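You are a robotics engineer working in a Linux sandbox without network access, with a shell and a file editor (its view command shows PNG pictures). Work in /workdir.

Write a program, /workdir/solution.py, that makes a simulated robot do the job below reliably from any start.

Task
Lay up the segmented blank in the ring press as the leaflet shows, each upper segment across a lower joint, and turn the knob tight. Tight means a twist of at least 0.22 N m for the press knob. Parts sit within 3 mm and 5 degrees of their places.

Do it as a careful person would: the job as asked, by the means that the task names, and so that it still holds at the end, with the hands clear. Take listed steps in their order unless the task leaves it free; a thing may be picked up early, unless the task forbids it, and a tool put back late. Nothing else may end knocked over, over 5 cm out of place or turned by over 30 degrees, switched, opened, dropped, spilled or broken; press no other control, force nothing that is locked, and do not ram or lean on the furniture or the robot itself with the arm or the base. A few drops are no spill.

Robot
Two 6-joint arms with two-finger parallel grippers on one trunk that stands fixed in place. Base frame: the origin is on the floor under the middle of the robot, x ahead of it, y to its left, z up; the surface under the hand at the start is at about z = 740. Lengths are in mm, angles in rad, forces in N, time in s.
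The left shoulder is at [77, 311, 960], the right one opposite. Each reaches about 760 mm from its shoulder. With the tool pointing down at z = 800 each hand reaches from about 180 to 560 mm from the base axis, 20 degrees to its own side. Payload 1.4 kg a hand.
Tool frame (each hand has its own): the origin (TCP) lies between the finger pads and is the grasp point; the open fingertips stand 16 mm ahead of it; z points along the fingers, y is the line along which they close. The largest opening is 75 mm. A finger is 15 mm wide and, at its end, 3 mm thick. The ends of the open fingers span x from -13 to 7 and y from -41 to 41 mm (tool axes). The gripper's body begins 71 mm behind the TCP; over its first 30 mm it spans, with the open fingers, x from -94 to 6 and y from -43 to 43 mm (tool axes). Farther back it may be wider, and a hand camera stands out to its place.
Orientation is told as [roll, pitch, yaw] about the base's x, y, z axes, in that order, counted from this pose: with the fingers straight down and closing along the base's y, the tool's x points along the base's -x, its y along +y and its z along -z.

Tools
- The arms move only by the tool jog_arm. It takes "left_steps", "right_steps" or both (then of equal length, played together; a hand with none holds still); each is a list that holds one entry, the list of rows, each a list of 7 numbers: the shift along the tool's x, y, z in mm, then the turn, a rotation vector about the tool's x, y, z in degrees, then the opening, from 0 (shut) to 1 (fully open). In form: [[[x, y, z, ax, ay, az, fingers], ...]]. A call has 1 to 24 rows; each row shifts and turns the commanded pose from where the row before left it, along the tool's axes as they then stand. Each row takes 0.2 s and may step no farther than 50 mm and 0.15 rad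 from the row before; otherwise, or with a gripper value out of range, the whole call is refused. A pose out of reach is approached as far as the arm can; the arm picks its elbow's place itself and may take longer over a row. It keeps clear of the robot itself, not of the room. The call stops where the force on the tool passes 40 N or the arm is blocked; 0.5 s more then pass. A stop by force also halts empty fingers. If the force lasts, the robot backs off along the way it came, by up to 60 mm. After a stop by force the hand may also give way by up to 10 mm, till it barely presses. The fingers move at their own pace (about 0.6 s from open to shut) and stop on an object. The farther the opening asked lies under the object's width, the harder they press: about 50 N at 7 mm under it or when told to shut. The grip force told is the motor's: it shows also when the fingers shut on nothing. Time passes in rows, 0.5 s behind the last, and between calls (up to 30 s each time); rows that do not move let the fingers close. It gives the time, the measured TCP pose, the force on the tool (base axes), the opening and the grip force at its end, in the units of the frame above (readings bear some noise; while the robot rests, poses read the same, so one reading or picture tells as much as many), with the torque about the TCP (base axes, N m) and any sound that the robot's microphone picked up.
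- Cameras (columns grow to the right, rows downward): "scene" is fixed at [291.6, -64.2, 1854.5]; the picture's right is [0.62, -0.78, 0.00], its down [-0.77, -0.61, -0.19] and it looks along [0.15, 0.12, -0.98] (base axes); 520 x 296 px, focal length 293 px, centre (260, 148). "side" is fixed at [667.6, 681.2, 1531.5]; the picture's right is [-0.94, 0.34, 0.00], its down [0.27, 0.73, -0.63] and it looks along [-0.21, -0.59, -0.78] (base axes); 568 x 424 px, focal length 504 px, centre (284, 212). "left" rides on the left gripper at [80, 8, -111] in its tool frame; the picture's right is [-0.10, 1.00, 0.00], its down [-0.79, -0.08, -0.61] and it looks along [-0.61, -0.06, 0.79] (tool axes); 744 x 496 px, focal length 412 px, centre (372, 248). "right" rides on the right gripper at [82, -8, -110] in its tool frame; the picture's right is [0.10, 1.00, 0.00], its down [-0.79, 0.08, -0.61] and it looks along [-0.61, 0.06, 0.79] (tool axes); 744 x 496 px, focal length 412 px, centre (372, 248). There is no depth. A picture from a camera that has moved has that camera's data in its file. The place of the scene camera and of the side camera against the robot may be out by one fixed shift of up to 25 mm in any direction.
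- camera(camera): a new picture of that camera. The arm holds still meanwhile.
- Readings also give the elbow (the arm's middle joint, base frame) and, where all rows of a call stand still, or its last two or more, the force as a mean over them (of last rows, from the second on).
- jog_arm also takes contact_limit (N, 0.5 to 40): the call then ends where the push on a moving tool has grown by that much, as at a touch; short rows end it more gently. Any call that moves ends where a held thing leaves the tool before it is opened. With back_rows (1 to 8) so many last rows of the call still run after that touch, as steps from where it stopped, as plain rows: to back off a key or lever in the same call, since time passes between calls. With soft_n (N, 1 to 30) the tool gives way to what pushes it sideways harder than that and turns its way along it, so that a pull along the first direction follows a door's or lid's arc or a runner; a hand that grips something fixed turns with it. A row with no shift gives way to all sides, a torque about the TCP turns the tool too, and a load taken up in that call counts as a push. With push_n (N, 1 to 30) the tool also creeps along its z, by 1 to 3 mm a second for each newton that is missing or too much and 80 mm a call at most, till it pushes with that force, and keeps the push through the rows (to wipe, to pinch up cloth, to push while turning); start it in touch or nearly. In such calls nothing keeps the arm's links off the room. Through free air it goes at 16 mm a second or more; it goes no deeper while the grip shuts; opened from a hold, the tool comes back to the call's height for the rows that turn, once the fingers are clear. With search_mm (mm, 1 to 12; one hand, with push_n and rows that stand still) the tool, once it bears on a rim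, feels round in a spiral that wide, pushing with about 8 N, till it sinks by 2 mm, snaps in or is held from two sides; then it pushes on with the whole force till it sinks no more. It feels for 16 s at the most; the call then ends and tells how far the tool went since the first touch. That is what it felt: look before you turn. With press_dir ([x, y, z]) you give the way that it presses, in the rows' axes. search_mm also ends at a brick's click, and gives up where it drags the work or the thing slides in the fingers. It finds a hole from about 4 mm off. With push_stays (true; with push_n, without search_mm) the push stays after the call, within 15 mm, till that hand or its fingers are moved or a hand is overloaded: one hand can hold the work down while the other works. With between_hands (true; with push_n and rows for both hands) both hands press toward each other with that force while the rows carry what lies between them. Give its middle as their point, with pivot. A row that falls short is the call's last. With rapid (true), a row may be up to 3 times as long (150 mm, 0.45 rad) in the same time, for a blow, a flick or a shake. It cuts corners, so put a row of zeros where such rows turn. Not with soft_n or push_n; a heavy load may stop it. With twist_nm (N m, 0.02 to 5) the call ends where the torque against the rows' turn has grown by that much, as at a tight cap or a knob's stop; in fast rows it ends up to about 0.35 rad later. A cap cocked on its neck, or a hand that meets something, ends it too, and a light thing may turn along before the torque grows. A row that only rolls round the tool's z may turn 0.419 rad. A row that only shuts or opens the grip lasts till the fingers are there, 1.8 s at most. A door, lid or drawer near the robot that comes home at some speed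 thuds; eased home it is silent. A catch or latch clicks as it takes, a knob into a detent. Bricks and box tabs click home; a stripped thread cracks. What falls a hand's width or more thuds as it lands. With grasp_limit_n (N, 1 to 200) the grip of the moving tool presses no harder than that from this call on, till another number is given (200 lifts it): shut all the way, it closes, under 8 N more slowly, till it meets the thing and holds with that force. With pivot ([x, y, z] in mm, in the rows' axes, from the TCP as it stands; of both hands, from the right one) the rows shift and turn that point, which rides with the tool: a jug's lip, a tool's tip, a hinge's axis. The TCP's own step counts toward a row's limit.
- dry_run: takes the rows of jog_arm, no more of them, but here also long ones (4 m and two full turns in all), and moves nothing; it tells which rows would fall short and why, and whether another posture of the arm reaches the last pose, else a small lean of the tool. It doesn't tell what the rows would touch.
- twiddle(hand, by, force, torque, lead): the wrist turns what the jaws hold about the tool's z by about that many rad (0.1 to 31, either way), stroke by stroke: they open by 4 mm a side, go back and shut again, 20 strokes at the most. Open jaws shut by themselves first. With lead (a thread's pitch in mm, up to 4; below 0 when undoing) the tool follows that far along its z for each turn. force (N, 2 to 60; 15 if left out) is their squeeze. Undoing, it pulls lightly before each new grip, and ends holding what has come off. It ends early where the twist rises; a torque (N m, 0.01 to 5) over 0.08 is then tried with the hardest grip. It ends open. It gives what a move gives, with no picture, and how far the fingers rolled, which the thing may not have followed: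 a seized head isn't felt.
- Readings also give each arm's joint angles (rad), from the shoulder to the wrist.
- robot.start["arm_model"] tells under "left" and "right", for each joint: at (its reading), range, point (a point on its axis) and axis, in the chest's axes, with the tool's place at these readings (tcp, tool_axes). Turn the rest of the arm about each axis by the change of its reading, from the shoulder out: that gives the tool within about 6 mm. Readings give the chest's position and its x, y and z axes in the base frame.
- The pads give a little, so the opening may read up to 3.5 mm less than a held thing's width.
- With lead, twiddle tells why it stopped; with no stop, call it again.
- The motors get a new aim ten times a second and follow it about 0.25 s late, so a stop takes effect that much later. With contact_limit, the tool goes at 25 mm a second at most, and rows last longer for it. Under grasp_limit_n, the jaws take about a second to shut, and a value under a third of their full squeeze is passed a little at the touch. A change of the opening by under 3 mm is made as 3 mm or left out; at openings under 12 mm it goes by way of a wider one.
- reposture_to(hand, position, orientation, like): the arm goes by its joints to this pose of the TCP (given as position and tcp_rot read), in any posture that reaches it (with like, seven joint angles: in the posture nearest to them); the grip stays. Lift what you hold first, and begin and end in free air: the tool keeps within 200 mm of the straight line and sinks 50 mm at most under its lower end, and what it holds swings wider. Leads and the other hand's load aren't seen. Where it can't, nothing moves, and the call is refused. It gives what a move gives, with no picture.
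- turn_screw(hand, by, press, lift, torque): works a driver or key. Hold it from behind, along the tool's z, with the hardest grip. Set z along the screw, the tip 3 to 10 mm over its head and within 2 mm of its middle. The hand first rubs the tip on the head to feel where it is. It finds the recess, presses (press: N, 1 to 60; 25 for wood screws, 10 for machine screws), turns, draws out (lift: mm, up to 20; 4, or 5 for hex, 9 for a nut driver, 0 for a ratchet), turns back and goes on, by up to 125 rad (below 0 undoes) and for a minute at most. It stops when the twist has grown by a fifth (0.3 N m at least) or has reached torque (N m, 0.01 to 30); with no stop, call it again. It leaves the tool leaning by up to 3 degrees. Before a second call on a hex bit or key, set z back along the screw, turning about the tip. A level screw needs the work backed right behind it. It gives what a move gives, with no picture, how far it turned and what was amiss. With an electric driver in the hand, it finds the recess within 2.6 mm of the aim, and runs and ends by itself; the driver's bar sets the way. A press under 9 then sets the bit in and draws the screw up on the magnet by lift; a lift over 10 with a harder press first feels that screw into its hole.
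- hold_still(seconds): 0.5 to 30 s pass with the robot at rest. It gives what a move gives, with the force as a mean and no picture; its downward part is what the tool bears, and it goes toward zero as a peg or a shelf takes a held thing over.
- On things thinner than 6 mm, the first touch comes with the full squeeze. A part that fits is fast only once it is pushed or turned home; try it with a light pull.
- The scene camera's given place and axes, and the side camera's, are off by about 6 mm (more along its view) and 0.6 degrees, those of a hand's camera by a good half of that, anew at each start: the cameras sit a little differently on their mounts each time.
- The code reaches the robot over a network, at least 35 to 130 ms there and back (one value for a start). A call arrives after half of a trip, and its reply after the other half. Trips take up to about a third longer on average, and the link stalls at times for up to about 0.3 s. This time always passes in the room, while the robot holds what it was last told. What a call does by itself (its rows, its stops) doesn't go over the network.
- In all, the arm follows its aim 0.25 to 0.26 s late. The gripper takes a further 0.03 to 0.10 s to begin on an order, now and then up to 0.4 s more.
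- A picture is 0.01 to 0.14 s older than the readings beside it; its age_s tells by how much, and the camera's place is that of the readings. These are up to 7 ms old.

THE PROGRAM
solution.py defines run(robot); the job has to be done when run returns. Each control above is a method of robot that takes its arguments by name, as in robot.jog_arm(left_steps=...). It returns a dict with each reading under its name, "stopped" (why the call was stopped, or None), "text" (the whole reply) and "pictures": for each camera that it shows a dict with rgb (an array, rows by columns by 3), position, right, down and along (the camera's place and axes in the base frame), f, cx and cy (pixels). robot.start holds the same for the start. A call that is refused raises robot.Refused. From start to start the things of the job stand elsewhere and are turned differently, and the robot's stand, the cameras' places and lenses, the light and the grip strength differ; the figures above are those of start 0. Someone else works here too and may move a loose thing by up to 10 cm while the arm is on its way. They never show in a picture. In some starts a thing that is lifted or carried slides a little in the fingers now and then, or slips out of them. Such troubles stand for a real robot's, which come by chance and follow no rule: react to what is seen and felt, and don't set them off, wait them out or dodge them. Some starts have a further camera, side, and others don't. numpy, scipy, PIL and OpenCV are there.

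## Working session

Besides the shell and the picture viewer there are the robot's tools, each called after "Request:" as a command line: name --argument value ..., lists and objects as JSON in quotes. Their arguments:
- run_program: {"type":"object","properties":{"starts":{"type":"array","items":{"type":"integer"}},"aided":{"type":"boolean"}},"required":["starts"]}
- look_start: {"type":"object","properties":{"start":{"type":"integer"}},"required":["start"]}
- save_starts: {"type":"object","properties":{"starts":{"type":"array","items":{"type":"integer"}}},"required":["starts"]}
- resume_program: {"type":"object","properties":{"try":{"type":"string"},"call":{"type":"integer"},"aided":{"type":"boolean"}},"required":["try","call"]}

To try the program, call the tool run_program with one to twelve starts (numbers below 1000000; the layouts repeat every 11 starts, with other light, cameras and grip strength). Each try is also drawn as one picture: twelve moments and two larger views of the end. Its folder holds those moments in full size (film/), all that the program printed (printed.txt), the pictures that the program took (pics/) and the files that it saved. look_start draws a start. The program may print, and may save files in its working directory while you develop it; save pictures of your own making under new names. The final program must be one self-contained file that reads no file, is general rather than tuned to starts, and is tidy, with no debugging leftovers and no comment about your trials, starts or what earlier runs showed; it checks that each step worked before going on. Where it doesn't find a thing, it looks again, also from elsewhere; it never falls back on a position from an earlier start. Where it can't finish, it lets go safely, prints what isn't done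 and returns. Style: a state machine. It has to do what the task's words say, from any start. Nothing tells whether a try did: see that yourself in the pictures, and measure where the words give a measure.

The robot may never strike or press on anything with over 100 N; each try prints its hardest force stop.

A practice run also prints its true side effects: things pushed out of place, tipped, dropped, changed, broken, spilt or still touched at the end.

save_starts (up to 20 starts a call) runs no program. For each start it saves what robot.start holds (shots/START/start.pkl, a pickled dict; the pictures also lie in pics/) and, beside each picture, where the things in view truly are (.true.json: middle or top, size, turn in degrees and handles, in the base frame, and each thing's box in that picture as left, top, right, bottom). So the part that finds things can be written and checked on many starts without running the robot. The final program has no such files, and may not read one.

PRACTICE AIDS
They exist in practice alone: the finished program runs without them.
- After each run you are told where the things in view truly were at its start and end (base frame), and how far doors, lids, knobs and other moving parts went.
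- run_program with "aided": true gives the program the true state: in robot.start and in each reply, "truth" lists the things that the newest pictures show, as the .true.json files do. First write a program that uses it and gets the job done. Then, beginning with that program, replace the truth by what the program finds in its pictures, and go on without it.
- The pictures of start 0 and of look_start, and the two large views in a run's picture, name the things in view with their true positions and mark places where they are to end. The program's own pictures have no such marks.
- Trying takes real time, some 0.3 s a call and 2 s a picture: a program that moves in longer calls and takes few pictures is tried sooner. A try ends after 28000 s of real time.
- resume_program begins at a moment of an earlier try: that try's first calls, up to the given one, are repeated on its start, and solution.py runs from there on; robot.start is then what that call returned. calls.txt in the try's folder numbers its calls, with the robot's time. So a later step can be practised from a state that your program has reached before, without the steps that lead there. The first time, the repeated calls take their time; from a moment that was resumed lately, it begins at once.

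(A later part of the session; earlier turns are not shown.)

```bash
cd /workdir && cat src/skills.py
```

```text
# --------------------------------------------------------------------------- moving and looking

class Worker:
    """What the arms can do in the scene."""

    def __init__(self, robot):
        self.scene = Scene(robot)
        self.arms = self.scene.arms
        self.busy = list(self.arms)

    def travel(self, arm, T, opening=None):
        """Takes the tool to the pose by a free way, the other arm having made room."""
        self.park(self.scene.other(arm))
        self.move(arm, arm.kin.inverse(T), opening)

    def move(self, arm, q, opening=None):
        if arm.ease(q) < 0.5:
            raise Trouble(f"the {arm.name} arm does not reach that far")
        if arm not in self.busy:
            self.busy.append(arm)
        load = None if arm.held is None else apply(arm.in_hand, arm.held.shape.dots)
        arm.follow(Room(self.scene, arm).way(q, max(arm.width, opening or 0.0), load), opening=opening)

    def park(self, arm):
        if arm in self.busy:
            self.move(arm, arm.kin.inverse(tool_pose((290, 470 * arm.side, 950), 35 * arm.side, 10)))
            self.busy.remove(arm)

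    def nearest_arm(self, spot):
        return min(self.arms, key=lambda arm: norm(spot - arm.kin.base))

    def look_at(self, arm, spot, distance, turn=0.0, steepest=15, spin=0.0):
        """A view of the spot, or None if the arm cannot get one."""
        self.park(self.scene.other(arm))
        q = Room(self.scene, arm).viewpoint(spot, distance, turn, steepest, spin)
        if q is None:
            return None
        self.move(arm, q)
        if arm.opening > 0:
            arm.grip(0.0)
        return self.scene.look(arm)

    def calibrate(self):
        """Finds the press, and the errors of both arms from how they see it."""
        scene, sightings = self.scene, []

        def sight(arm, view):
            fit = scene.sight_press(view) if view is not None else Fit(None)
            if fit.quality > 0.7:
                sightings.append((arm, arm.joints, inv(view.T) @ squared_up(fit.T)))
                T, misses = calibrate(self.arms, sightings)
                scene.press = Thing(RING_PRESS, T)
                if len(sightings) == 1:
                    scene.home = T

        for y in (60, 220, -120):
            spot = np.array([570, y, MAT_Z])
            if not sightings:
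                sight(self.nearest_arm(spot), self.look_at(self.nearest_arm(spot), spot, 380))
        for arm in sorted(self.arms, key=lambda arm: arm not in self.busy):
            for view in ((330, 0, 15, 0), (300, 35, 35, 20), (240, 0, 60, -30), (300, -35, 35, 30), (360, -15, 45, -35), (250, 15, 45, 0)):
                sight(arm, self.look_at(arm, scene.press.p + 20 * UP, *view))
        scene.home = scene.given = scene.press.T

    def survey(self):
        scene = self.scene
        for arm in sorted(self.arms, key=lambda arm: arm not in self.busy):
            ys = [y for y in scene.home[1, 3] + np.array([-360, -130, 130, 360]) if self.nearest_arm(np.array([500, y, MAT_Z])) is arm]
            for x, y in [(660, y) for y in ys] + [(370, y) for y in ys[::-1]]:
                view = self.look_at(arm, np.array([x, y, MAT_Z]), 340)
                if view is not None:
                    scene.take_stock(view)

    def refit(self, view, thing, reach):
        """Corrects the pose of a thing that lies within reach (mm) of where it was."""
        if thing is self.scene.press:
            return self.sight_press(view, reach)
        guesses = [thing.T @ pose(about(2, turn * DEG)) for turn in (0, -6, 6)]
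        fit = search(view, thing.shape, guesses, int(reach * view.scale_at(thing.p)), (reach, reach, 3, 5, 5, 10),
                     self.scene.bodies(thing))
        LOG("refit", view, thing, fit)
        if fit.quality < 0.5:
            raise Trouble(f"the {thing.kind.name} is not where it was")
        thing.T = fit.T

    def sight_held(self, arm, view, reach):
        """Finds the held thing in the hand."""
        thing = arm.held
        thing.T = arm.T @ arm.in_hand
        fit = search(view, thing.shape, [thing.T], int(reach * view.scale_at(thing.p)), (reach, 1.0, reach, 2, 8, 2),
                     self.scene.bodies(thing), arm.T[:3, :3])
        LOG("held", view, thing, fit)
        if fit.quality < 0.45:
            raise Trouble(f"the {thing.kind.name} is not in the hand as it should be")
        thing.T, arm.in_hand = fit.T, inv(arm.T) @ fit.T

    def sight_press(self, view, reach=6):
        scene = self.scene
        fit = search(view, PRESS, [scene.press.T], int(reach * view.scale_at(scene.press.p)), (reach, reach, 3, 1.5, 1.5, 4), scene.bodies(scene.press))
        LOG("press", view, scene.press, fit)
        if fit.quality < 0.55:
            raise Trouble("the press is not where it was")
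        scene.move_press(fit.T)

    def reach_down(self, arm, thing, G, opening):
        """Brings the open fingers around the thing, to the pose G in its frame."""
        self.travel(arm, lifted(thing.T @ G, 35), opening)
        for _ in range(3):
            self.refit(self.scene.look(arm), thing, 16)
            if norm((thing.T @ G - arm.T)[:2, 3]) < 7:
                break
            arm.line(lifted(thing.T @ G, 30))
        goal = thing.T @ G
        arm.line(lifted(goal, 1.5))
        arm.settle(goal, WORLD, (2.5, 2.5, 1.3, 3, 3, 3))
        LOG("at grasp", difference(goal, arm.T))

    def pick(self, arm, thing, g):
        """Takes the thing with its grasp number g and lifts it."""
        G, width = thing.kind.grasps.T[g], thing.kind.grasps.width[g]
        self.reach_down(arm, thing, G, width + SPARE)
        arm.grip(0.0)
        LOG("width", arm.width)
        if abs(arm.width + 1.0 - width) > 3.5:
            raise Trouble(f"the fingers missed the {thing.kind.name}")
        arm.held, thing.seat = thing, None
        arm.in_hand = inv(nudged(G, difference(thing.T @ G, arm.T) * [1, 0, 1, 0, 1, 0]))
        arm.line(lifted(arm.T, 32), 14)
        self.sight_held(arm, self.scene.look(arm), 6)

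    def let_go(self, arm):
        thing, arm.held = arm.held, None
        thing.T = arm.T @ arm.in_hand
        arm.grip(arm.width + SPARE)

    def put_down(self, arm, T):
        """Sets the held thing down on the table at the pose."""
        thing = arm.held
        self.travel(arm, lifted(T @ inv(arm.in_hand), 30))
        self.sight_held(arm, self.scene.look(arm), 3)
        arm.line(lifted(T @ inv(arm.in_hand), -1.5))
        self.let_go(arm)
        thing.T = pose(about(2, yaw_of(thing.T)), (*thing.p[:2], T[2, 3]))
        arm.line(lifted(arm.T, 35), 14)

    def drag(self, thing, arm, T, pull):
        """Presses the shut fingers on the thing at the pose T and draws them along the pull."""
        before = thing.p
        self.travel(arm, lifted(T, 25), 0.0)
        self.refit(self.scene.look(arm), thing, 16)
        T = shift(thing.p - before) @ T
        arm.line(lifted(T, 6))
        path = [lifted(T, -12), shift(pull / 2) @ lifted(T, -12), shift(pull) @ lifted(T, -12), shift(pull) @ lifted(T, 35)]
        arm.follow(arm.kin.inverse(np.array(path)), 6)

    def draw_press(self, arm, g, goal):
        """Slides the press by its rod to the goal."""
        scene, G = self.scene, ROD_GRASPS.T[g]
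        self.reach_down(arm, scene.press, G, 30.0)
        arm.play([arm.q] * 6, 0.0, grasp_limit_n=25)
        LOG("width", arm.width)
        if not 3 < arm.width < 11:
            raise Trouble("the fingers missed the rod")
        hold, aim = inv(scene.press.T) @ arm.T, goal
        for _ in range(6):
            arm.line(aim @ hold, 6)
            guess = arm.T @ inv(hold)
            scene.move_press(pose(about(2, yaw_of(guess)), (*guess[:2, 3], MAT_Z)))
            self.sight_press(scene.look(arm), 14)
            miss = difference(scene.press.T, goal)
            LOG("DRAWN", miss)
            if norm(miss[:2]) < 4 and abs(miss[5]) < 2.5 * DEG:
                break
            aim = nudged(aim, 0.8 * miss * [1, 1, 0, 0, 0, 1])
        arm.play([arm.q] * 3, 30.0, grasp_limit_n=200)
        self.sight_press(scene.look(arm), 8)
        arm.line(lifted(arm.T, 35), 14)

    def tool_for(self, arm, T):
        """The pose of the tool that puts the held thing at the pose T in the press's frame."""
        return self.scene.press.T @ T @ inv(arm.in_hand)

    def hold_at(self, arm, T, slack, looks=4):
        """Brings the held thing to a pose in the press's frame, by sight; tells whether it is within the slack."""
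        scene = self.scene
        for left in range(looks, -1, -1):
            arm.held.T = arm.T @ arm.in_hand
            self.sight_press(scene.look(arm))
            arm.held.T = arm.T @ arm.in_hand
            goal, axes = self.tool_for(arm, T), (scene.press.T @ T)[:3, :3]
            misses = arm.misses(goal, axes, slack)
            LOG("hold", difference(scene.press.T @ T, arm.held.T), np.abs(misses).max())
            if np.abs(misses).max() < 1.15 or not left:
                return np.abs(misses).max() < 1.5
            if misses[2] > 1.4:
                arm.line(lifted(goal, 2), 7)
            arm.settle(goal, axes, slack)

    def sight_laid(self, view, thing):
        """Finds how a segment lies in its seat; returns its offset from the seat."""
        seat, press = thing.seat, self.scene.press.T
        leans = ((0, 0, 0, 0), (2, 3, 14, 0), (-2, 3, -14, 0), (0, 2.5, 0, -6), (0, 2.5, 0, 6), (2, 5.6, 0, 0))
        guesses = [press @ seat.near(along, *lean) for lean in leans[:1 if seat.layer else None] for along in (0, -3, 3)]
        fits = [search(view, SEGMENT, [T], 7, (3, 3, 3, 6, 6, 3), self.scene.bodies(thing)) for T in guesses + [thing.T]]
        fit = max(fits, key=lambda fit: fit.quality)
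        LOG("laid", view, thing, fit)
        if fit.quality < 0.4:
            raise Trouble(f"the {thing.kind.name} is not in its seat")
        thing.T = fit.T
        return difference(press @ seat.T, fit.T)

    @staticmethod
    def sits(offset):
        return norm(offset[:2]) < 2.3 and offset[2] < 1.3 and norm(offset[3:5]) < 3.5 * DEG and abs(offset[5]) < 3.2 * DEG

    def lay_segment(self, arm, seat):
        """Lays the held segment in its seat; it comes down outside its neighbours and goes in from there."""
        scene, thing = self.scene, arm.held
        neighbours = sum(seat.adjoins(t.seat) for t in scene.laid)
        up = 3.2 if seat.layer else 8.3
        out = 0.8 if seat.layer else 2.5 if neighbours == 2 else 0.4
        aside = 6.0 if neighbours else out
        self.travel(arm, self.tool_for(arm, seat.near(out=aside, up=38)))
        view = scene.look(arm)
        self.sight_held(arm, view, 3)
        self.sight_press(view, 12)
        if neighbours:
            arm.settle(self.tool_for(arm, seat.near(out=aside, up=34)), (scene.press.T @ seat.T)[:3, :3], (1.5, 3, 8, 3, 3, 2))
        arm.line(self.tool_for(arm, seat.near(out=aside, up=up + 2)), 8)
        self.hold_at(arm, seat.near(out=out, up=up), (0.7, 0.6 if out < 2 else 1.4, 1.6, 2.5, 1.5, 1.3))
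        LOG("rel", difference(scene.press.T @ seat.T, thing.T))
        G = inv(arm.in_hand)
        self.let_go(arm)
        thing.seat = seat
        view = scene.look(arm)
        self.sight_press(view)
        offset = self.sight_laid(view, thing)
        if not seat.layer and offset[3] > 8 * DEG and abs(offset[0]) < 1.8 and arm.width < WIDE + 20:
            LOG("push", offset)
            for T in (seat.near(out=-SPARE / 2 - 3, up=4), seat.near(up=7)):
                arm.line(scene.press.T @ T @ G, 5)
            view = scene.look(arm)
            self.sight_press(view)
            offset = self.sight_laid(view, thing)
        LOG("LAID", thing.kind.name[:3], offset, self.sits(offset))
        if not self.sits(offset):
            thing.seat = None
        arm.line(lifted(arm.T, 32), 14)

    def look_over(self, spot, forget=45.0):
        """Takes stock afresh of the things around the spot."""
        scene = self.scene
        arm = self.nearest_arm(spot)
        view = self.look_at(arm, spot, 270, steepest=25) or self.look_at(arm, spot, 360)
        if view is not None:
            scene.things = [t for t in scene.things if t not in scene.loose or norm((t.p - spot)[:2]) > forget]
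            scene.take_stock(view)
```

```bash
cd /workdir && cat src/vis.py src/shapes.py
```

```text
# --------------------------------------------------------------------------- bodies

class Solid:
    """A convex body: the points p with normals @ p <= limits."""

    def __init__(self, corners):
        self.corners = np.asarray(corners, float)
        planes = np.unique(np.round(ConvexHull(self.corners).equations, 5), axis=0)
        self.normals, self.limits = planes[:, :3], -planes[:, 3]

    def hides(self, eye, pts, grow):
        room = self.limits + grow - self.normals @ eye
        rate = (pts - eye) @ self.normals.T
        t = room / np.where(np.abs(rate) < 1e-9, 1e-9, rate)
        enter = np.where(rate < 0, t, 0.0).max(1)
        leave = np.where(rate < 0, 1.0, t).min(1)
        return enter < np.minimum(leave, 1.0)

    def distance(self, pts):
        """At most the true distance; below zero inside."""
        return (pts @ self.normals.T - self.limits).max(-1)

    def surface(self, spacing):
        """The corners and points all over the faces."""
        pts = [self.corners]
        for a, b, c in self.corners[ConvexHull(self.corners).simplices]:
            n = int(2 * norm(np.array([b - a, c - b, a - c])).max() / spacing) + 1
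            i, j = np.triu_indices(n + 1)
            pts.append(a + (np.outer(i, b - c) + np.outer(j, c - a)) / n)
        pts = np.concatenate(pts)
        return pts[np.unique(np.round(pts / spacing), axis=0, return_index=True)[1]]


def circle(radius, n, z, turn=0.0):
    a = turn + 2 * math.pi * np.arange(n) / n
    return np.c_[radius * np.cos(a), radius * np.sin(a), np.full(n, float(z))]


def at_height(pts, z):
    return np.c_[pts[:, :2], np.full(len(pts), float(z))]


def loop(pts):
    return np.stack([pts, np.roll(pts, -1, 0)], 1)


def prism(outline, z0, z1):
    return Solid(np.r_[at_height(outline, z0), at_height(outline, z1)])


def box(x, y, z):
    return Solid(list(itertools.product(x, y, z)))


class Shape:
    """Solids, sharp edges, and upright cylinders (x, y, radius, z0, z1) whose outline depends on the view."""

    def __init__(self, solids, edges, cylinders=()):
        self.solids, self.edges, self.cylinders = solids, np.concatenate(edges), cylinders
        rims = [circle(r, 8, z) + [x, y, 0] for x, y, r, z0, z1 in cylinders for z in np.arange(z1, z0, -6.0)]
        lines = [np.linspace(a, b, int(norm(b - a) / 7) + 2) for a, b in self.edges]
        dots = np.concatenate(rims + lines)
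        self.dots = dots[np.unique(np.round(dots / 4.0), axis=0, return_index=True)[1]]
        self.corners = np.concatenate([s.corners for s in solids]) if solids else self.dots
        self.middle = (self.corners.min(0) + self.corners.max(0)) / 2
        self.radius = norm(self.corners - self.middle).max()

    def outline(self, eye):
        edges = [self.edges]
        for x, y, radius, z0, z1 in self.cylinders:
            spread = math.acos(min(1.0, radius / max(math.hypot(eye[0] - x, eye[1] - y), 1e-6)))
            for a in math.atan2(eye[1] - y, eye[0] - x) + np.array([-spread, spread]):
                edges.append([[(x + radius * math.cos(a), y + radius * math.sin(a), z) for z in (z0, z1)]])
        return np.concatenate(edges)


def hidden(eye, pts, bodies):
    """Which points lie behind any of the bodies, given as (solids, pose, growth)."""
    out = np.zeros(len(pts), bool)
    for solids, T, grow in bodies:
        Ti = inv(T)
        e, p = apply(Ti, eye), apply(Ti, pts)
        for s in solids:
            out |= s.hides(e, p, grow)
    return out


# --------------------------------------------------------------------------- poses from picture edges

class View:
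    """A picture with its camera's pose T (x right, y down, z along)."""
    BINS = 8

    def __init__(self, picture, T, blockers=()):
        self.T, self.blockers = T, list(blockers)
        self.f = picture["f"]
        self.centre = np.array([picture["cx"], picture["cy"]]) - 0.5
        self.smooth = cv2.GaussianBlur(np.asarray(picture["rgb"], np.float32), (0, 0), 0.7)
        self.size = np.array(self.smooth.shape[1::-1])
        self.shades = np.sqrt(self.smooth + 8.0) * 22.0
        self.maps = None

    @property
    def eye(self):
        return self.T[:3, 3]

    def pixels(self, cam_pts):
        return cam_pts[..., :2] / np.maximum(cam_pts[..., 2:], 1e-3) * self.f + self.centre

    def project(self, pts):
        return self.pixels(apply(inv(self.T), pts))

    def rays(self, uv):
        d = (np.asarray(uv, float) - self.centre) / self.f
        return np.concatenate([d, np.ones(d.shape[:-1] + (1,))], -1) @ self.T[:3, :3].T

    def on_plane(self, uv, z):
        d = self.rays(uv)
        return self.eye + d * ((z - self.eye[2]) / np.minimum(d[..., 2:], -1e-3))

    def sees(self, pts, others=()):
        uv = self.project(pts)
        seen = ((uv > 3) & (uv < self.size - 4)).all(-1)
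        seen[seen] = ~hidden(self.eye, pts[seen], list(others) + self.blockers)
        return seen

    def silhouette(self, solids, T, size, origin=0.0, scale=1.0):
        """The pixels that the solids cover, in a window of the picture."""
        out = np.zeros(size[::-1], np.uint8)
        for s in solids:
            p = apply(inv(self.T) @ T, s.corners)
            if p[:, 2].min() > 10:
                uv = (self.pixels(p) - origin) * scale
                cv2.fillConvexPoly(out, cv2.convexHull(np.round(uv).astype(np.int32)), 1)
        return out

    def mask(self, bodies, grow=0):
        """The pixels that the bodies cover, and those within grow of them."""
        out = np.zeros(self.size[::-1], np.uint8)
        for solids, T, _ in bodies:
            out |= self.silhouette(solids, T, self.size)
        return cv2.dilate(out, np.ones((2 * grow + 1,) * 2, np.uint8)) > 0

    def slid(self, shape, T, offset):
        """The pose moved across the picture by an offset in pixels."""
        middle = apply(T, shape.middle)
        ray = unit(self.rays(self.project(middle) + offset))
        return shift(self.eye + ray * norm(middle - self.eye) - middle) @ T

    def scale_at(self, spot):
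        """Pixels to the millimetre."""
        return self.f / max((spot - self.eye) @ self.T[:3, 2], 20.0)

    @staticmethod
    def sample(image, uv):
        flat = np.asarray(uv, np.float32).reshape(len(uv), -1, 2)
        got = cv2.remap(image, flat[..., 0], flat[..., 1], cv2.INTER_LINEAR, borderMode=cv2.BORDER_REPLICATE)
        return got.reshape(np.shape(uv)[:-1] + image.shape[2:])

    def edge_maps(self):
        """For each direction, how much of an edge there is across it near each pixel (0 to 1)."""
        if self.maps is None:
            gx = cv2.Sobel(self.shades, cv2.CV_32F, 1, 0, scale=0.125)
            gy = cv2.Sobel(self.shades, cv2.CV_32F, 0, 1, scale=0.125)
            mean = np.full((1, 3), 1 / 3, np.float32)
            xx, xy, yy = (cv2.transform(m, mean) for m in (gx * gx, gx * gy, gy * gy))
            self.maps = []
            for k in range(self.BINS):
                c, s = math.cos(k * math.pi / self.BINS), math.sin(k * math.pi / self.BINS)
                across = c * c * xx + 2 * c * s * xy + s * s * yy
                g = np.sqrt(np.maximum(across - 3.0 * (xx + yy - across), 0))
                self.maps.append(cv2.dilate(g / (g + 4.0), np.ones((3, 3), np.uint8)))
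        return self.maps


class Outline:
    """Points along those edges of a shape that a view can see."""

    def __init__(self, view, shape, T, others=(), step=4.0):
        C = inv(view.T) @ T
        eye = inv(C)[:3, 3]
        edges = shape.outline(eye)
        ends = apply(C, edges)
        uv = view.pixels(ends)
        length = np.where(ends[:, :, 2].min(1) > 15, np.minimum(norm(uv[:, 1] - uv[:, 0]) / step, 150), 0)
        marks = np.r_[0, np.cumsum(length)]
        at = np.arange(0.5, marks[-1])
        line = np.searchsorted(marks, at) - 1
        along = edges[line, 1] - edges[line, 0]
        pts = edges[line, 0] + along * ((at - marks[line]) / length[line])[:, None]
        keep = ~hidden(eye, pts, [(shape.solids, np.eye(4), -0.12)])
        self.possible = max(int(keep.sum()), 1)
        keep[keep] = view.sees(apply(T, pts[keep]), others)
        self.view, self.pts, self.line, self.along = view, pts[keep], line[keep], unit(along[keep])

    def __len__(self):
        return len(self.pts)

    def seen_at(self, T):
        """Pixels, edge normals in the picture, and camera-frame points."""
        C = inv(self.view.T) @ T
        p = apply(C, self.pts)
        uv = self.view.pixels(p)
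        d = unit(self.view.pixels(p + 0.1 * self.along @ C[:3, :3].T) - uv)
        return uv, np.c_[-d[:, 1], d[:, 0]], p

    def match(self, T, reach):
        """For each point the offset (px) of the likeliest picture edge within reach, and its strength (0 to 1)."""
        uv, normal, _ = self.seen_at(T)
        steps = np.arange(-math.ceil(reach) - 1.0, math.ceil(reach) + 1.25, 0.5)
        side = np.c_[normal[:, 1], -normal[:, 0]]
        spots = uv[:, None, None] + normal[:, None, None] * steps[None, :, None, None]
        spots = spots + side[:, None, None] * np.array([-1.5, 0.0, 1.5])[None, None, :, None]
        profile = self.view.sample(self.view.shades, spots).mean(2)
        g = np.sqrt(((profile[:, 2:] - profile[:, :-2]) ** 2).mean(2))
        a, b, c = g[:, :-2], g[:, 1:-1], g[:, 2:]
        offset = steps[2:-2] + 0.25 * np.clip((a - c) / np.minimum(a - 2 * b + c, -1e-6), -1, 1)
        strength = np.where((b >= a) & (b > c), b * b / (b * b + 10.0), 0.0)
        best = (strength * np.sqrt(b) * np.exp(-1.5 * (offset / reach) ** 2)).argmax(1)
        rows = np.arange(len(uv))
        return offset[rows, best], strength[rows, best]

    def slopes(self, T):
        """How the points move along their normals with a shift and a turn of the shape (its own axes)."""
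        uv, normal, p = self.seen_at(T)
        v = self.view
        g = np.c_[normal * v.f, -((uv - v.centre) * normal).sum(1)] / p[:, 2:]
        g = g @ (v.T[:3, :3].T @ T[:3, :3])
        return np.c_[g, np.cross(self.pts, g)]

    def best_shift(self, T, reach):
        """The shift of the outline by up to reach pixels that meets the most edges, and their mean strength."""
        uv, normal, _ = self.seen_at(T)
        maps, (w, h) = self.view.edge_maps(), self.view.size
        bins = np.round(np.arctan2(normal[:, 1], normal[:, 0]) / math.pi * View.BINS).astype(int) % View.BINS
        total = np.zeros((2 * reach + 1, 2 * reach + 1), np.float32)
        for (u, v), k in zip(np.round(uv).astype(int).tolist(), bins.tolist()):
            u0, u1, v0, v1 = max(u - reach, 0), min(u + reach + 1, w), max(v - reach, 0), min(v + reach + 1, h)
            total[v0 - v + reach:v1 - v + reach, u0 - u + reach:u1 - u + reach] += maps[k][v0:v1, u0:u1]
        v, u = np.unravel_index(total.argmax(), total.shape)
        return np.array([u - reach, v - reach]), total[v, u] / (len(uv) + 4)


class Fit:
    """A pose found from edges: quality is the share of the seen outline that lies on picture edges."""

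    def __init__(self, T, quality=0.0, seen=0.0):
        self.T, self.quality, self.seen = T, quality, seen


def belief(T, spread, axes):
    """Information matrix, in the axes of T, of six standard deviations (mm, degrees) in the given axes."""
    A = np.kron(np.eye(2), axes.T @ T[:3, :3]) / (np.array(spread) * np.repeat([1.0, DEG], 3))[:, None]
    return A.T @ A


def refine(view, shape, T, spread, others=(), axes=WORLD, expected=None, reaches=(6, 4.5, 3, 2.2, 1.6, 1.6)):
    """Fits the pose T of a shape to the picture; spread tells how far from the expected pose it may lie."""
    expected = T if expected is None else expected
    prior = belief(expected, spread, axes)
    for i, reach in enumerate(reaches):
        if i % 2 == 0:
            outline = Outline(view, shape, T, others)
        if len(outline) < 10:
            return Fit(expected)
        offset, strength = outline.match(T, reach)
        J = outline.slopes(T)
        pull, move = difference(T, expected), np.zeros(6)
        for scale in (0.8 * reach, 0.5 * reach, 0.35 * reach):
            w = strength / (1 + ((offset - J @ move) / scale) ** 2) ** 2
            move = np.linalg.solve(J.T @ (J * w[:, None]) + prior, J.T @ (w * offset) + prior @ pull)
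        T = nudged(T, move)
    quality = (strength * np.exp(-0.5 * ((offset - J @ move) / 0.7) ** 2)).sum() / (len(outline) + 3)
    return Fit(T, float(quality), len(outline) / outline.possible)


def search(view, shape, guesses, reach, spread, others=(), axes=WORLD, keep=3):
    """The best fit, starting from each guess shifted across the picture by up to reach pixels."""
    ranked = []
    for guess in guesses:
        outline = Outline(view, shape, guess, others, 7.0)
        if len(outline) >= 6:
            offset, score = outline.best_shift(guess, reach)
            ranked.append((score, view.slid(shape, guess, offset), guess))
    ranked.sort(key=lambda entry: -entry[0])
    fits = [refine(view, shape, T, spread, others, axes, guess) for _, T, guess in ranked[:keep]]
    return max(fits, key=lambda fit: fit.quality, default=Fit(guesses[0]))


# --------------------------------------------------------------------------- the things of the job

TABLE_Z, MAT_Z = 740.0, 749.0
MAT_HALF = np.array([152.0, 398.0])
FLOOR, RIM, ROD_TOP = 11.4, 17.0, 93.9
RING_RADIUS, THICK, WIDE, LONG = 52.0, 22.0, 28.0, 54.1
PLATE_TOP = 29.0
MITRE = 22.5 * DEG


def octagon(apothem, z):
    return circle(apothem / math.cos(MITRE), 8, z, MITRE)


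def press_shape():
    """Origin under the rod; x points at the middle of a side."""
    outer, trough, island = octagon(88.0, RIM), octagon(66.55, RIM), octagon(37.25, RIM)
    solids = [prism(outer, 0, FLOOR), prism(island, FLOOR - 1, RIM), prism(circle(3.95, 10, 0), FLOOR, ROD_TOP)]
    solids += [prism(np.r_[a, b], FLOOR - 1, RIM) for a, b in zip(loop(outer), loop(trough))]
    edges = [loop(outer), loop(trough), loop(island), loop(at_height(outer, 0)), loop(at_height(trough, FLOOR)),
             loop(at_height(island, FLOOR)), np.stack([outer, at_height(outer, 0)], 1), loop(circle(3.3, 8, ROD_TOP))]
    return Shape(solids, edges, [(0, 0, 3.95, RIM + 2, ROD_TOP - 7)])


def segment_shape(chamfer=0.8):
    """Origin in the middle; x runs along the ring and y outwards."""
    def face(inset, z):
        y = np.array([1, 1, -1, -1]) * (WIDE / 2 - inset)
        half = LONG / 2 - inset / math.cos(MITRE) + (y - WIDE / 2) * math.tan(MITRE)
        return np.c_[half * [1, -1, -1, 1], y, np.full(4, z)]

    h = THICK / 2
    faces = [face(chamfer, h), face(0, h - chamfer), face(0, chamfer - h), face(chamfer, -h)]
    return Shape([Solid(np.concatenate(faces))], [loop(f) for f in faces] + [np.stack(faces[1:3], 1)])


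def plate_shape(radius=66.0, thick=6.9, hub=18.3, top=PLATE_TOP):
    """Origin in the middle of the underside."""
    disc, boss = circle(radius, 40, 0), circle(hub, 24, 0)
    edges = [loop(disc), loop(circle(radius - 0.3, 40, thick - 0.3)), loop(at_height(boss, thick)),
             loop(circle(hub - 0.4, 24, top - 0.4)), loop(circle(4.6, 12, top - 0.5))]
    return Shape([prism(disc, 0, thick - 0.6), prism(boss, thick - 1, top - 0.8)], edges,
                 [(0, 0, hub, thick + 1, top - 2), (0, 0, radius, 1, thick - 1)])


def knob_shape(mean=18.95, wave=1.8, low=6.7, top=19.1, boss=7.5):
    """Origin under the brass boss; x points at a lobe."""
    def star(inset, z):
        rim = circle(1.0, 60, 0)
        return at_height(rim * (mean - inset + wave * np.cos(np.arange(60) * math.pi / 5))[:, None], z)

    body = star(0.5, 0)
    bars = [prism(body[(np.r_[-3:4, 27:34] + 10 * k) % 60], low + 0.4, top - 0.4) for k in range(3)]
    lobes = [(x, y, 4.5, low + 1.5, top - 1.5) for x, y, _ in circle(mean + wave - 4.5, 6, 0)]
    return Shape(bars + [prism(circle(mean - wave - 0.5, 12, 0), low + 0.4, top - 0.4), prism(circle(boss, 16, 0), 0, low + 1)],
                 [loop(star(0.4, top - 0.4)), loop(star(0.4, low + 0.4)), loop(circle(boss, 16, 0))],
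                 lobes + [(0, 0, boss, 0.5, low - 0.5)])


PRESS, SEGMENT, PLATE, KNOB = press_shape(), segment_shape(), plate_shape(), knob_shape()
FULL_PRESS = PRESS.solids + [prism(octagon(68.0, 0), FLOOR, FLOOR + 2 * THICK)]


# --------------------------------------------------------------------------- the hand, in its tool frame

def finger(side, sections):
    """A piece of a shut finger through sections (z, x of its back, thickness)."""
    return Solid([(x, side * y, z) for z, back, thick in sections for x in (back, 6.5) for y in (0, thick)])


FINGERS = {side: [finger(side, ((16, -6.5, 3), (-11, -30, 7.3))),
                  finger(side, ((-11, -30, 7.3), (-49, -66, 23), (-57, -88, 25), (-68, -88, 25)))] for side in (1, -1)}
PALM = [box((-94, 7), (-44, 44), (-105, -66)), box((-6, 7), (-40, 40), (-68, -56)),
        box((-80, -8), (-36, 36), (-215, -105))]
CAMERA = {side: [box((66, 101), (8 * side - 15, 8 * side + 15), (-136, -101)),
                 box((-8, 70), (8 * side - 5, 8 * side + 5), (-126, -114))] for side in (1, -1)}


def hand_bodies(T, width):
    """The parts of the hand that its camera sees."""
    return [(PALM[:2], T, 1.5)] + [(FINGERS[s], T @ shift((0, s * width / 2, 0)), 1.0) for s in (1, -1)]


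def finger_outline(width):
    """The edges of the open fingers that stand out against the room."""
    marks = np.array([(6.15, 0.37, 17.52), (-6.54, -0.4, 14.95), (-48.37, 2.08, -31.78),
                      (6.19, 2.9, 15.45), (6.54, 7.32, -10.87), (6.85, 22.79, -48.54)]) + [0, width / 2, 0]
    ends = marks[[(0, 1), (1, 2), (3, 4), (4, 5), (0, 3)], :]
    ends = ends + (ends[:, ::-1] - ends) * 0.08
    return Shape([], [ends, ends * [1, -1, 1]])
```

```bash
cd /workdir && cat src/colour.py src/grasp.py src/scene.py
```

```text
# --------------------------------------------------------------------------- things from colours

class Colours:
    """Which pixels of a view have the colour of each material."""
    TABLE_TONE = np.array([0.095, 0.03, 0.68])

    def __init__(self, view, on_mat, on_table):
        logs = np.log(cv2.GaussianBlur(view.smooth, (0, 0), 0.8) + 4)
        tones = np.dstack([logs[..., 0] - logs[..., 1], logs[..., 1] - logs[..., 2], logs[..., 1]])
        grid = np.mgrid[420:720:15, -460:620:15, MAT_Z:MAT_Z + 1].reshape(3, -1).T
        grid = grid[on_mat(grid, 15) & view.sees(grid)]
        if len(grid) > 30:
            mat = view.sample(tones, view.project(grid))
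            mat = np.median(mat[mat[:, 2] <= np.percentile(mat[:, 2], 60)], axis=0)
        else:
            mat = np.median(tones[~view.mask(view.blockers, 6)], axis=0) - self.TABLE_TONE
        red, yellow, _ = np.moveaxis(tones - mat - self.TABLE_TONE, -1, 0)
        light = tones[..., 2] - mat[2]
        coarse = np.dstack(np.meshgrid(*(np.arange(1.5, n, 4) for n in view.size)))
        over_mat, over_table = (cv2.resize(m.astype(np.uint8), tuple(view.size.tolist())) > 0 for m in (
            on_mat(view.on_plane(coarse, MAT_Z), 4), on_table(view.on_plane(coarse, MAT_Z + 26))))
        padauk = red - 0.5 * yellow > 0.42
        walnut = (red > 0.15) & (red - 0.8 * yellow > 0.04) & ~padauk
        pale = ((yellow - 0.5 * red > 0.035) & (light > -0.3) & (red > -0.055)) | (over_mat & (light > 0.35))
        black = (light < -0.4) & (red < 0.12) & (red > -0.2)
        self.view, self.free = view, over_table & ~view.mask(view.blockers, 6)
        self.masks = {"walnut": walnut, "padauk": padauk, "pale": pale & ~walnut & ~padauk, "black": black}

    def patches(self, material, open_pixels, radii):
        """The middles, on the table, of patches of the material whose inner circle has a radius in the range (mm)."""
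        mask = cv2.medianBlur((self.masks[material] & open_pixels).astype(np.uint8), 5)
        depth = cv2.distanceTransform(mask, cv2.DIST_L2, 5)
        v, u = np.nonzero((depth > 4) & (depth == cv2.dilate(depth, np.ones((21, 21), np.uint8))))
        spots = []
        for radius, uv in sorted(zip(depth[v, u].tolist(), np.c_[u, v].tolist()), reverse=True):
            spot = self.view.on_plane(uv, MAT_Z + 12)
            radius /= self.view.scale_at(spot)
            if radii[0] < radius < radii[1] and norm(spot - self.view.eye) < 600:
                if all(norm(spot - other) > 2 * radii[0] for other in spots):
                    spots.append(spot)
        return spots

    def shares(self, material, open_pixels, body):
        """How much of the body's picture, and of the fringe around it, has the colour of the material."""
        covered = self.view.mask([body])
        fringe = self.view.mask([body], 9) & ~self.view.mask([body], 3)
        return [(m & open_pixels & self.masks[material]).sum() / ((m & open_pixels).sum() + 10) for m in (covered, fringe)]

    def matches(self, material, open_pixels, shape, guesses):
        """The guesses, each slid to where its silhouette best covers the material, the best first."""
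        view, middle = self.view, apply(guesses[0], shape.middle)
        scale = min(1.0, 22 / (shape.radius * view.scale_at(middle)))
        warp = np.c_[np.eye(2) * scale, 50 - view.project(middle) * scale]
        votes = np.where(open_pixels, np.where(self.masks[material], 1.0, -1.0), -0.2).astype(np.float32)
        votes = cv2.warpAffine(votes, warp, (101, 101), borderValue=-0.2)
        ranked = []
        for T in guesses:
            stamp = view.silhouette(shape.solids, T, (61, 61), view.project(middle) - 30 / scale, scale)
            _, score, _, at = cv2.minMaxLoc(cv2.matchTemplate(votes, stamp.astype(np.float32), cv2.TM_CCORR))
            ranked.append((score, view.slid(shape, T, (np.array(at) - 20) / scale)))
        return [T for _, T in sorted(ranked, key=lambda entry: -entry[0])]


# --------------------------------------------------------------------------- ways to hold things

SPARE = 16.0
TILTS = (-30, -20, -10, 0, 10, 20, 27, 33, 39, 45)


class Grasps:
    """Tool poses in a thing's frame, each with the thing's width between the fingers and a merit.

    A hold is (centre, height of the fingertips, heading, width, merit); the tool may be tilted in each.
    """

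    def __init__(self, holds):
        entries = [(self.tool_at(centre, tips, heading, tilt), width, merit - abs(tilt - 15) / 150)
                   for centre, tips, heading, width, merit in holds for tilt in TILTS]
        self.T, self.width, self.merit = (np.array(column) for column in zip(*entries))
        self.opening = self.width + SPARE

    @staticmethod
    def tool_at(centre, tips, heading, tilt):
        T = tool_pose((0, 0, 0), heading, tilt)
        pad, corners = apply(T, (0, 0, 9)), apply(T, [(-6.5, 0, 16), (6.5, 0, 16)])
        return shift((centre[0] - pad[0], centre[1] - pad[1], tips - corners[:, 2].min())) @ T


SEGMENT_GRASPS = Grasps([((0, 0), -3, heading, WIDE, 1.0) for heading in (0, 180)] +
                        [((-3.95 * end, 4.43), -3, heading * end, 50.0, 0.7) for end in (1, -1) for heading in (67.5, -112.5)])
PLATE_GRASPS = Grasps([((0, 0), 13, heading, 36.6, 1.0) for heading in range(0, 360, 15)])
KNOB_GRASPS = Grasps([((0, 0), 5, heading, 38.0, 1.0) for heading in range(0, 360, 60)])
ROD_GRASPS = Grasps([((0, 0), tips, heading, 8.0, 1 - tips / 200) for tips in (24, 42, 64) for heading in range(0, 360, 20)])


# --------------------------------------------------------------------------- what stands where

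class Kind:
    """A sort of thing: shape, grasps, colour, number, the radii of its patch in a picture, and the ways it lies."""

    def __init__(self, name, shape, grasps, material, number, radii, yaws, sides=()):
        self.name, self.shape, self.grasps = name, shape, grasps
        self.material, self.number, self.radii = material, number, radii
        self.upright = about(2, np.array(yaws) * DEG)
        self.rests = np.concatenate([self.upright] + [about(2, np.array(turns) * DEG) @ R for R, turns in sides])


SEGMENT_SIDES = [(about(0, -90 * DEG), range(0, 180, 15)), (about(0, 90 * DEG), range(0, 180, 15)),
                 (about(1, 90 * DEG) @ about(2, MITRE), range(0, 360, 20))]
WALNUT = Kind("walnut segment", SEGMENT, SEGMENT_GRASPS, "walnut", 8, (7.5, 30), range(0, 360, 15), SEGMENT_SIDES)
MAPLE = Kind("maple segment", SEGMENT, SEGMENT_GRASPS, "pale", 4, (6.5, 26), range(0, 360, 15), SEGMENT_SIDES)
PADAUK = Kind("padauk segment", SEGMENT, SEGMENT_GRASPS, "padauk", 4, (6.5, 30), range(0, 360, 15), SEGMENT_SIDES)
TOP_PLATE = Kind("plate", PLATE, PLATE_GRASPS, "pale", 1, (18, 75), [0])
STAR_KNOB = Kind("knob", KNOB, KNOB_GRASPS, "black", 1, (8, 26), range(0, 60, 15))
RING_PRESS = Kind("press", PRESS, ROD_GRASPS, "pale", 1, (24, 100), (0, 22))
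PARTS = [TOP_PLATE, PADAUK, WALNUT, MAPLE, STAR_KNOB]


class Seat:
    """The place of a part in the press's frame; layers count from the trough up."""

    def __init__(self, kind, layer, degrees=0.0):
        self.kind, self.layer = kind, layer
        if kind.shape is SEGMENT:
            self.T = pose(about(2, degrees * DEG)) @ pose(about(2, -90 * DEG), (RING_RADIUS, 0, FLOOR + THICK * (layer + 0.5)))
        else:
            self.T = shift((FLOOR + 2 * THICK + PLATE_TOP * (layer - 2)) * UP)

    def near(self, along=0.0, out=0.0, up=0.0, tip=0.0, end=0.0):
        """A pose beside the seat, with the outer edge raised by tip and the right end lowered by end (degrees)."""
        return self.T @ pose(about(0, tip * DEG) @ about(1, end * DEG), (along, out, up))

    def adjoins(self, other):
        return other is not self and other.layer == self.layer and norm(other.T[:3, 3] - self.T[:3, 3]) < 45


# The leaflet's steps; angles count anticlockwise from the side of the press that is farthest from the robot.
LEAFLET = [[Seat(WALNUT, 0, 0)], [Seat(WALNUT, 0, a) for a in (45, 90, 135)],
           [Seat(WALNUT, 0, a) for a in (180, 225, 270, 315)],
           [Seat(MAPLE, 1, 22.5 + a) for a in (0, 90, 180, 270)],
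           [Seat(PADAUK, 1, 67.5 + a) for a in (0, 90, 180, 270)],
           [Seat(TOP_PLATE, 2)], [Seat(STAR_KNOB, 3)]]


class Thing:
    """A thing with its pose, the trust in that pose, and its seat in the press once it is laid."""

    def __init__(self, kind, T, trust=0.0):
        self.kind, self.shape, self.T, self.trust = kind, kind.shape, T, trust
        self.seat = None
        self.failures = 0

    @property
    def p(self):
        return self.T[:3, 3]

    @property
    def body(self):
        return self.shape.solids, self.T, 0.5


class Scene:
    """The arms, the press with what is laid in it, the loose parts and the furniture around them."""

    def __init__(self, robot):
        self.arms = [Arm(robot, "left"), Arm(robot, "right")]
        self.press, self.things = None, []
        self.home = pose(WORLD, (570, 0, MAT_Z))
        self.given = self.home

    @property
    def loose(self):
        held = [arm.held for arm in self.arms]
        return [t for t in self.things if t.seat is None and t not in held]

    @property
    def laid(self):
        return [t for t in self.things if t.seat is not None]

    def open_seats(self, seats):
        taken = [t.seat for t in self.things]
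        return [seat for seat in seats if seat not in taken]

    def other(self, arm):
        return self.arms[arm is self.arms[0]]

    def on_mat(self, pts, margin=0.0):
        return (np.abs(pts[..., :2] - self.home[:2, 3]) < MAT_HALF - margin).all(-1)

    def ground(self, pts):
        return np.where(self.on_mat(pts), MAT_Z, TABLE_Z)

    def bodies(self, *left_out):
        return [t.body for t in [self.press] + self.things if t is not None and t not in left_out]

    def view(self, arm, picture):
        hands = [body for a in self.arms for body in hand_bodies(a.T, a.width)]
        return View(picture, arm.T @ arm.mount, hands)

    def look(self, arm):
        return self.view(arm, arm.picture())

    def move_press(self, T):
        for thing in self.laid:
            thing.T = T @ inv(self.press.T) @ thing.T
        self.press.T = T

    def sight_press(self, view):
        """The best fit of the press, sought where it was and at the broad pale patches of the view."""
        others, best = self.bodies(self.press), Fit(self.home)
        for start in self.press_guesses(view):
            middle = start[:3, 3]
            ray, reach = unit(middle - view.eye), int(32 * view.scale_at(middle))
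            turns = [rot(ray * roll * DEG) @ about(2, yaw * DEG) for roll in (0, -4, 4) for yaw in (0, -7, 7)]
            guesses = [pose(R @ start[:3, :3], middle + ray * depth) for R in turns for depth in (0, -14, 14)]
            fit = search(view, PRESS, guesses, reach, (30, 30, 20, 4, 4, 8), others, keep=5)
            for _ in range(2):
                if 0.3 < fit.quality < 0.76:
                    guesses = [shift(ray * depth) @ fit.T for depth in (0, -4, 4, -9, 9)]
                    fit = search(view, PRESS, guesses, reach // 3, (30, 30, 20, 4, 4, 8), others, keep=5)
            best = max(best, fit, key=lambda fit: fit.quality)
            if best.quality > 0.7:
                break
        return best

    def press_guesses(self, view):
        if self.press is not None:
            yield self.press.T
        colours = self.colours(view)
        for spot in colours.patches(RING_PRESS.material, colours.free, RING_PRESS.radii)[:3]:
            yield from pose(RING_PRESS.rests, (*spot[:2], MAT_Z))

    def colours(self, view):
        return Colours(view, self.on_mat, self.on_table)

    def on_table(self, pts):
        x, y = pts[..., 0] - self.home[0, 3], np.abs(pts[..., 1] - self.home[1, 3])
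        return (x > -380) & (x < 192) & (y < 600)

    def on_boards(self, spot):
        return spot[0] > self.home[0, 3] - 75 and abs(spot[1] - self.home[1, 3]) > 452

    def in_sight(self, view, thing):
        """The share of a thing that the view should show."""
        return view.sees(apply(thing.T, thing.shape.corners), self.bodies(thing)).mean()

    def hover(self, shape, T):
        """How far above the mat or the table a shape is."""
        pts = apply(T, shape.dots)
        return (pts[..., 2] - self.ground(pts)).min(-1)

    def lying(self, kind, spot):
        """The poses in which the kind may lie at the spot, leaning ones too at the mat's edge."""
        turns, beyond = [kind.rests], np.abs(spot[:2] - self.home[:2, 3]) - MAT_HALF
        if abs(beyond.max()) < kind.shape.radius:
            outward = WORLD[beyond.argmax()] * np.sign(spot - self.home[:3, 3])
            turns += [rot(np.cross(UP, outward) * lean * DEG) @ kind.upright for lean in (12, 23)]
        T = pose(np.concatenate(turns), spot)
        return shift(-self.hover(kind.shape, T)[:, None] * UP) @ T

    def identify(self, colours, open_pixels, kind, spot, others):
        """The best fit of the kind to the patch of colour at the spot."""
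        view, shape, best = colours.view, kind.shape, Fit(None)
        for T in colours.matches(kind.material, open_pixels, shape, self.lying(kind, spot))[:8]:
            ray = T[:3, 3] - view.eye
            T = shift(-ray / ray[2] * self.hover(shape, T)) @ T
            fit = refine(view, shape, T, (9, 9, 1.2, 3, 3, 15), others, reaches=(9, 7, 5, 4, 3, 2.2, 1.6, 1.6))
            fit.quality *= min(1.0, fit.seen / 0.65) / (1 + (self.hover(shape, fit.T) / 12) ** 2)
            if fit.quality > best.quality:
                inside, around = colours.shares(kind.material, open_pixels, (shape.solids, fit.T, 0))
                fit.quality *= min(1.0, inside / 0.55) * min(1.0, 1.3 - around)
                best = max(best, fit, key=lambda fit: fit.quality)
        return best

    def detect(self, colours):
        """The loose things that a view shows."""
        view, found = colours.view, []
        fixed = self.bodies(*self.loose)
        for kind in PARTS:
            bodies = fixed + [thing.body for thing in found]
            open_pixels = colours.free & ~view.mask(bodies, 4)
            for spot in colours.patches(kind.material, open_pixels, kind.radii)[:12]:
                if open_pixels[tuple(np.round(view.project(spot)).astype(int)[::-1])]:
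                    fit = self.identify(colours, open_pixels, kind, spot, bodies)
                    if fit.quality > 0.48 and self.on_table(fit.T[:3, 3]) and not self.on_boards(fit.T[:3, 3]):
                        found.append(Thing(kind, fit.T, fit.quality - norm(spot - view.eye) / 2500))
                        bodies = bodies + [found[-1].body]
                        open_pixels = open_pixels & ~view.mask(bodies[-1:], 4)
        return found

    def take_stock(self, view):
        """Brings the loose things up to date with a view: better poses, new things and things that are gone."""
        colours = self.colours(view)
        for thing in self.loose:
            if norm(thing.p - view.eye) < 500 and self.in_sight(view, thing) > 0.7:
                if colours.shares(thing.kind.material, colours.free, thing.body)[0] < 0.25:
                    self.things.remove(thing)
        for new in self.detect(colours):
            old = [t for t in self.loose if norm(t.p - new.p) < (25 if t.kind is new.kind else 15)]
            if all(t.trust < new.trust for t in old):
                new.failures = max([t.failures for t in old], default=0)
                self.things = [t for t in self.things if t not in old] + [new]
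        for kind in PARTS:
            while sum(t.kind is kind for t in self.things) > kind.number:
                self.things.remove(min((t for t in self.loose if t.kind is kind), key=lambda t: t.trust))

    def missing(self):
        return [kind for kind in PARTS if sum(t.kind is kind for t in self.things) < kind.number]


def find_mount(arm, picture):
    """The true place of the hand's camera, from the outline of the open fingers."""
    view = View(picture, arm.nominal_mount)
    guesses = [shift(arm.nominal_mount[:3, 2] * depth) for depth in (-8, -4, 0, 4, 8)]
    fit = search(view, finger_outline(arm.width), guesses, 24, (4, 4, 4, 0.3, 0.3, 0.3))
    return Fit(inv(fit.T) @ arm.nominal_mount, fit.quality)


def squared_up(T):
    """Of the eight poses in which the press looks the same, the one that faces the robot."""
    return T @ pose(about(2, wrap(yaw_of(T), 2 * MITRE) - yaw_of(T)))


def calibrate(arms, sightings):
    """Sets the arms' errors so that all sightings (arm, joints, press in the camera's frame) agree.

    Returns the pose of the press and how far (mm) each sighting still is from it.
    """
    def press_at(x):
        return pose(about(2, x[22] * DEG), (x[20], x[21], MAT_Z))

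    def residuals(x):
        for arm, scores in zip(arms, x[:20].reshape(2, 10)):
            arm.set_errors(arm.USUAL_ERRORS + scores * arm.ERROR_SPREAD)
        misses = [difference(press_at(x), arm.kin.forward(joints + arm.bend(joints)) @ arm.mount @ seen)
                  for arm, joints, seen in sightings]
        return np.r_[(np.array(misses) / [1.0, 1.0, 0.7, 0.22 * DEG, 0.22 * DEG, 0.35 * DEG]).ravel(), x[:20]]

    arm, joints, seen = sightings[0]
    first = arm.kin.forward(joints) @ arm.mount @ seen
    best = least_squares(residuals, np.r_[np.zeros(20), first[:2, 3], yaw_of(first) / DEG], loss="soft_l1", f_scale=2.0)
    return press_at(best.x), norm(residuals(best.x)[:-20].reshape(-1, 6)[:, :3])
```

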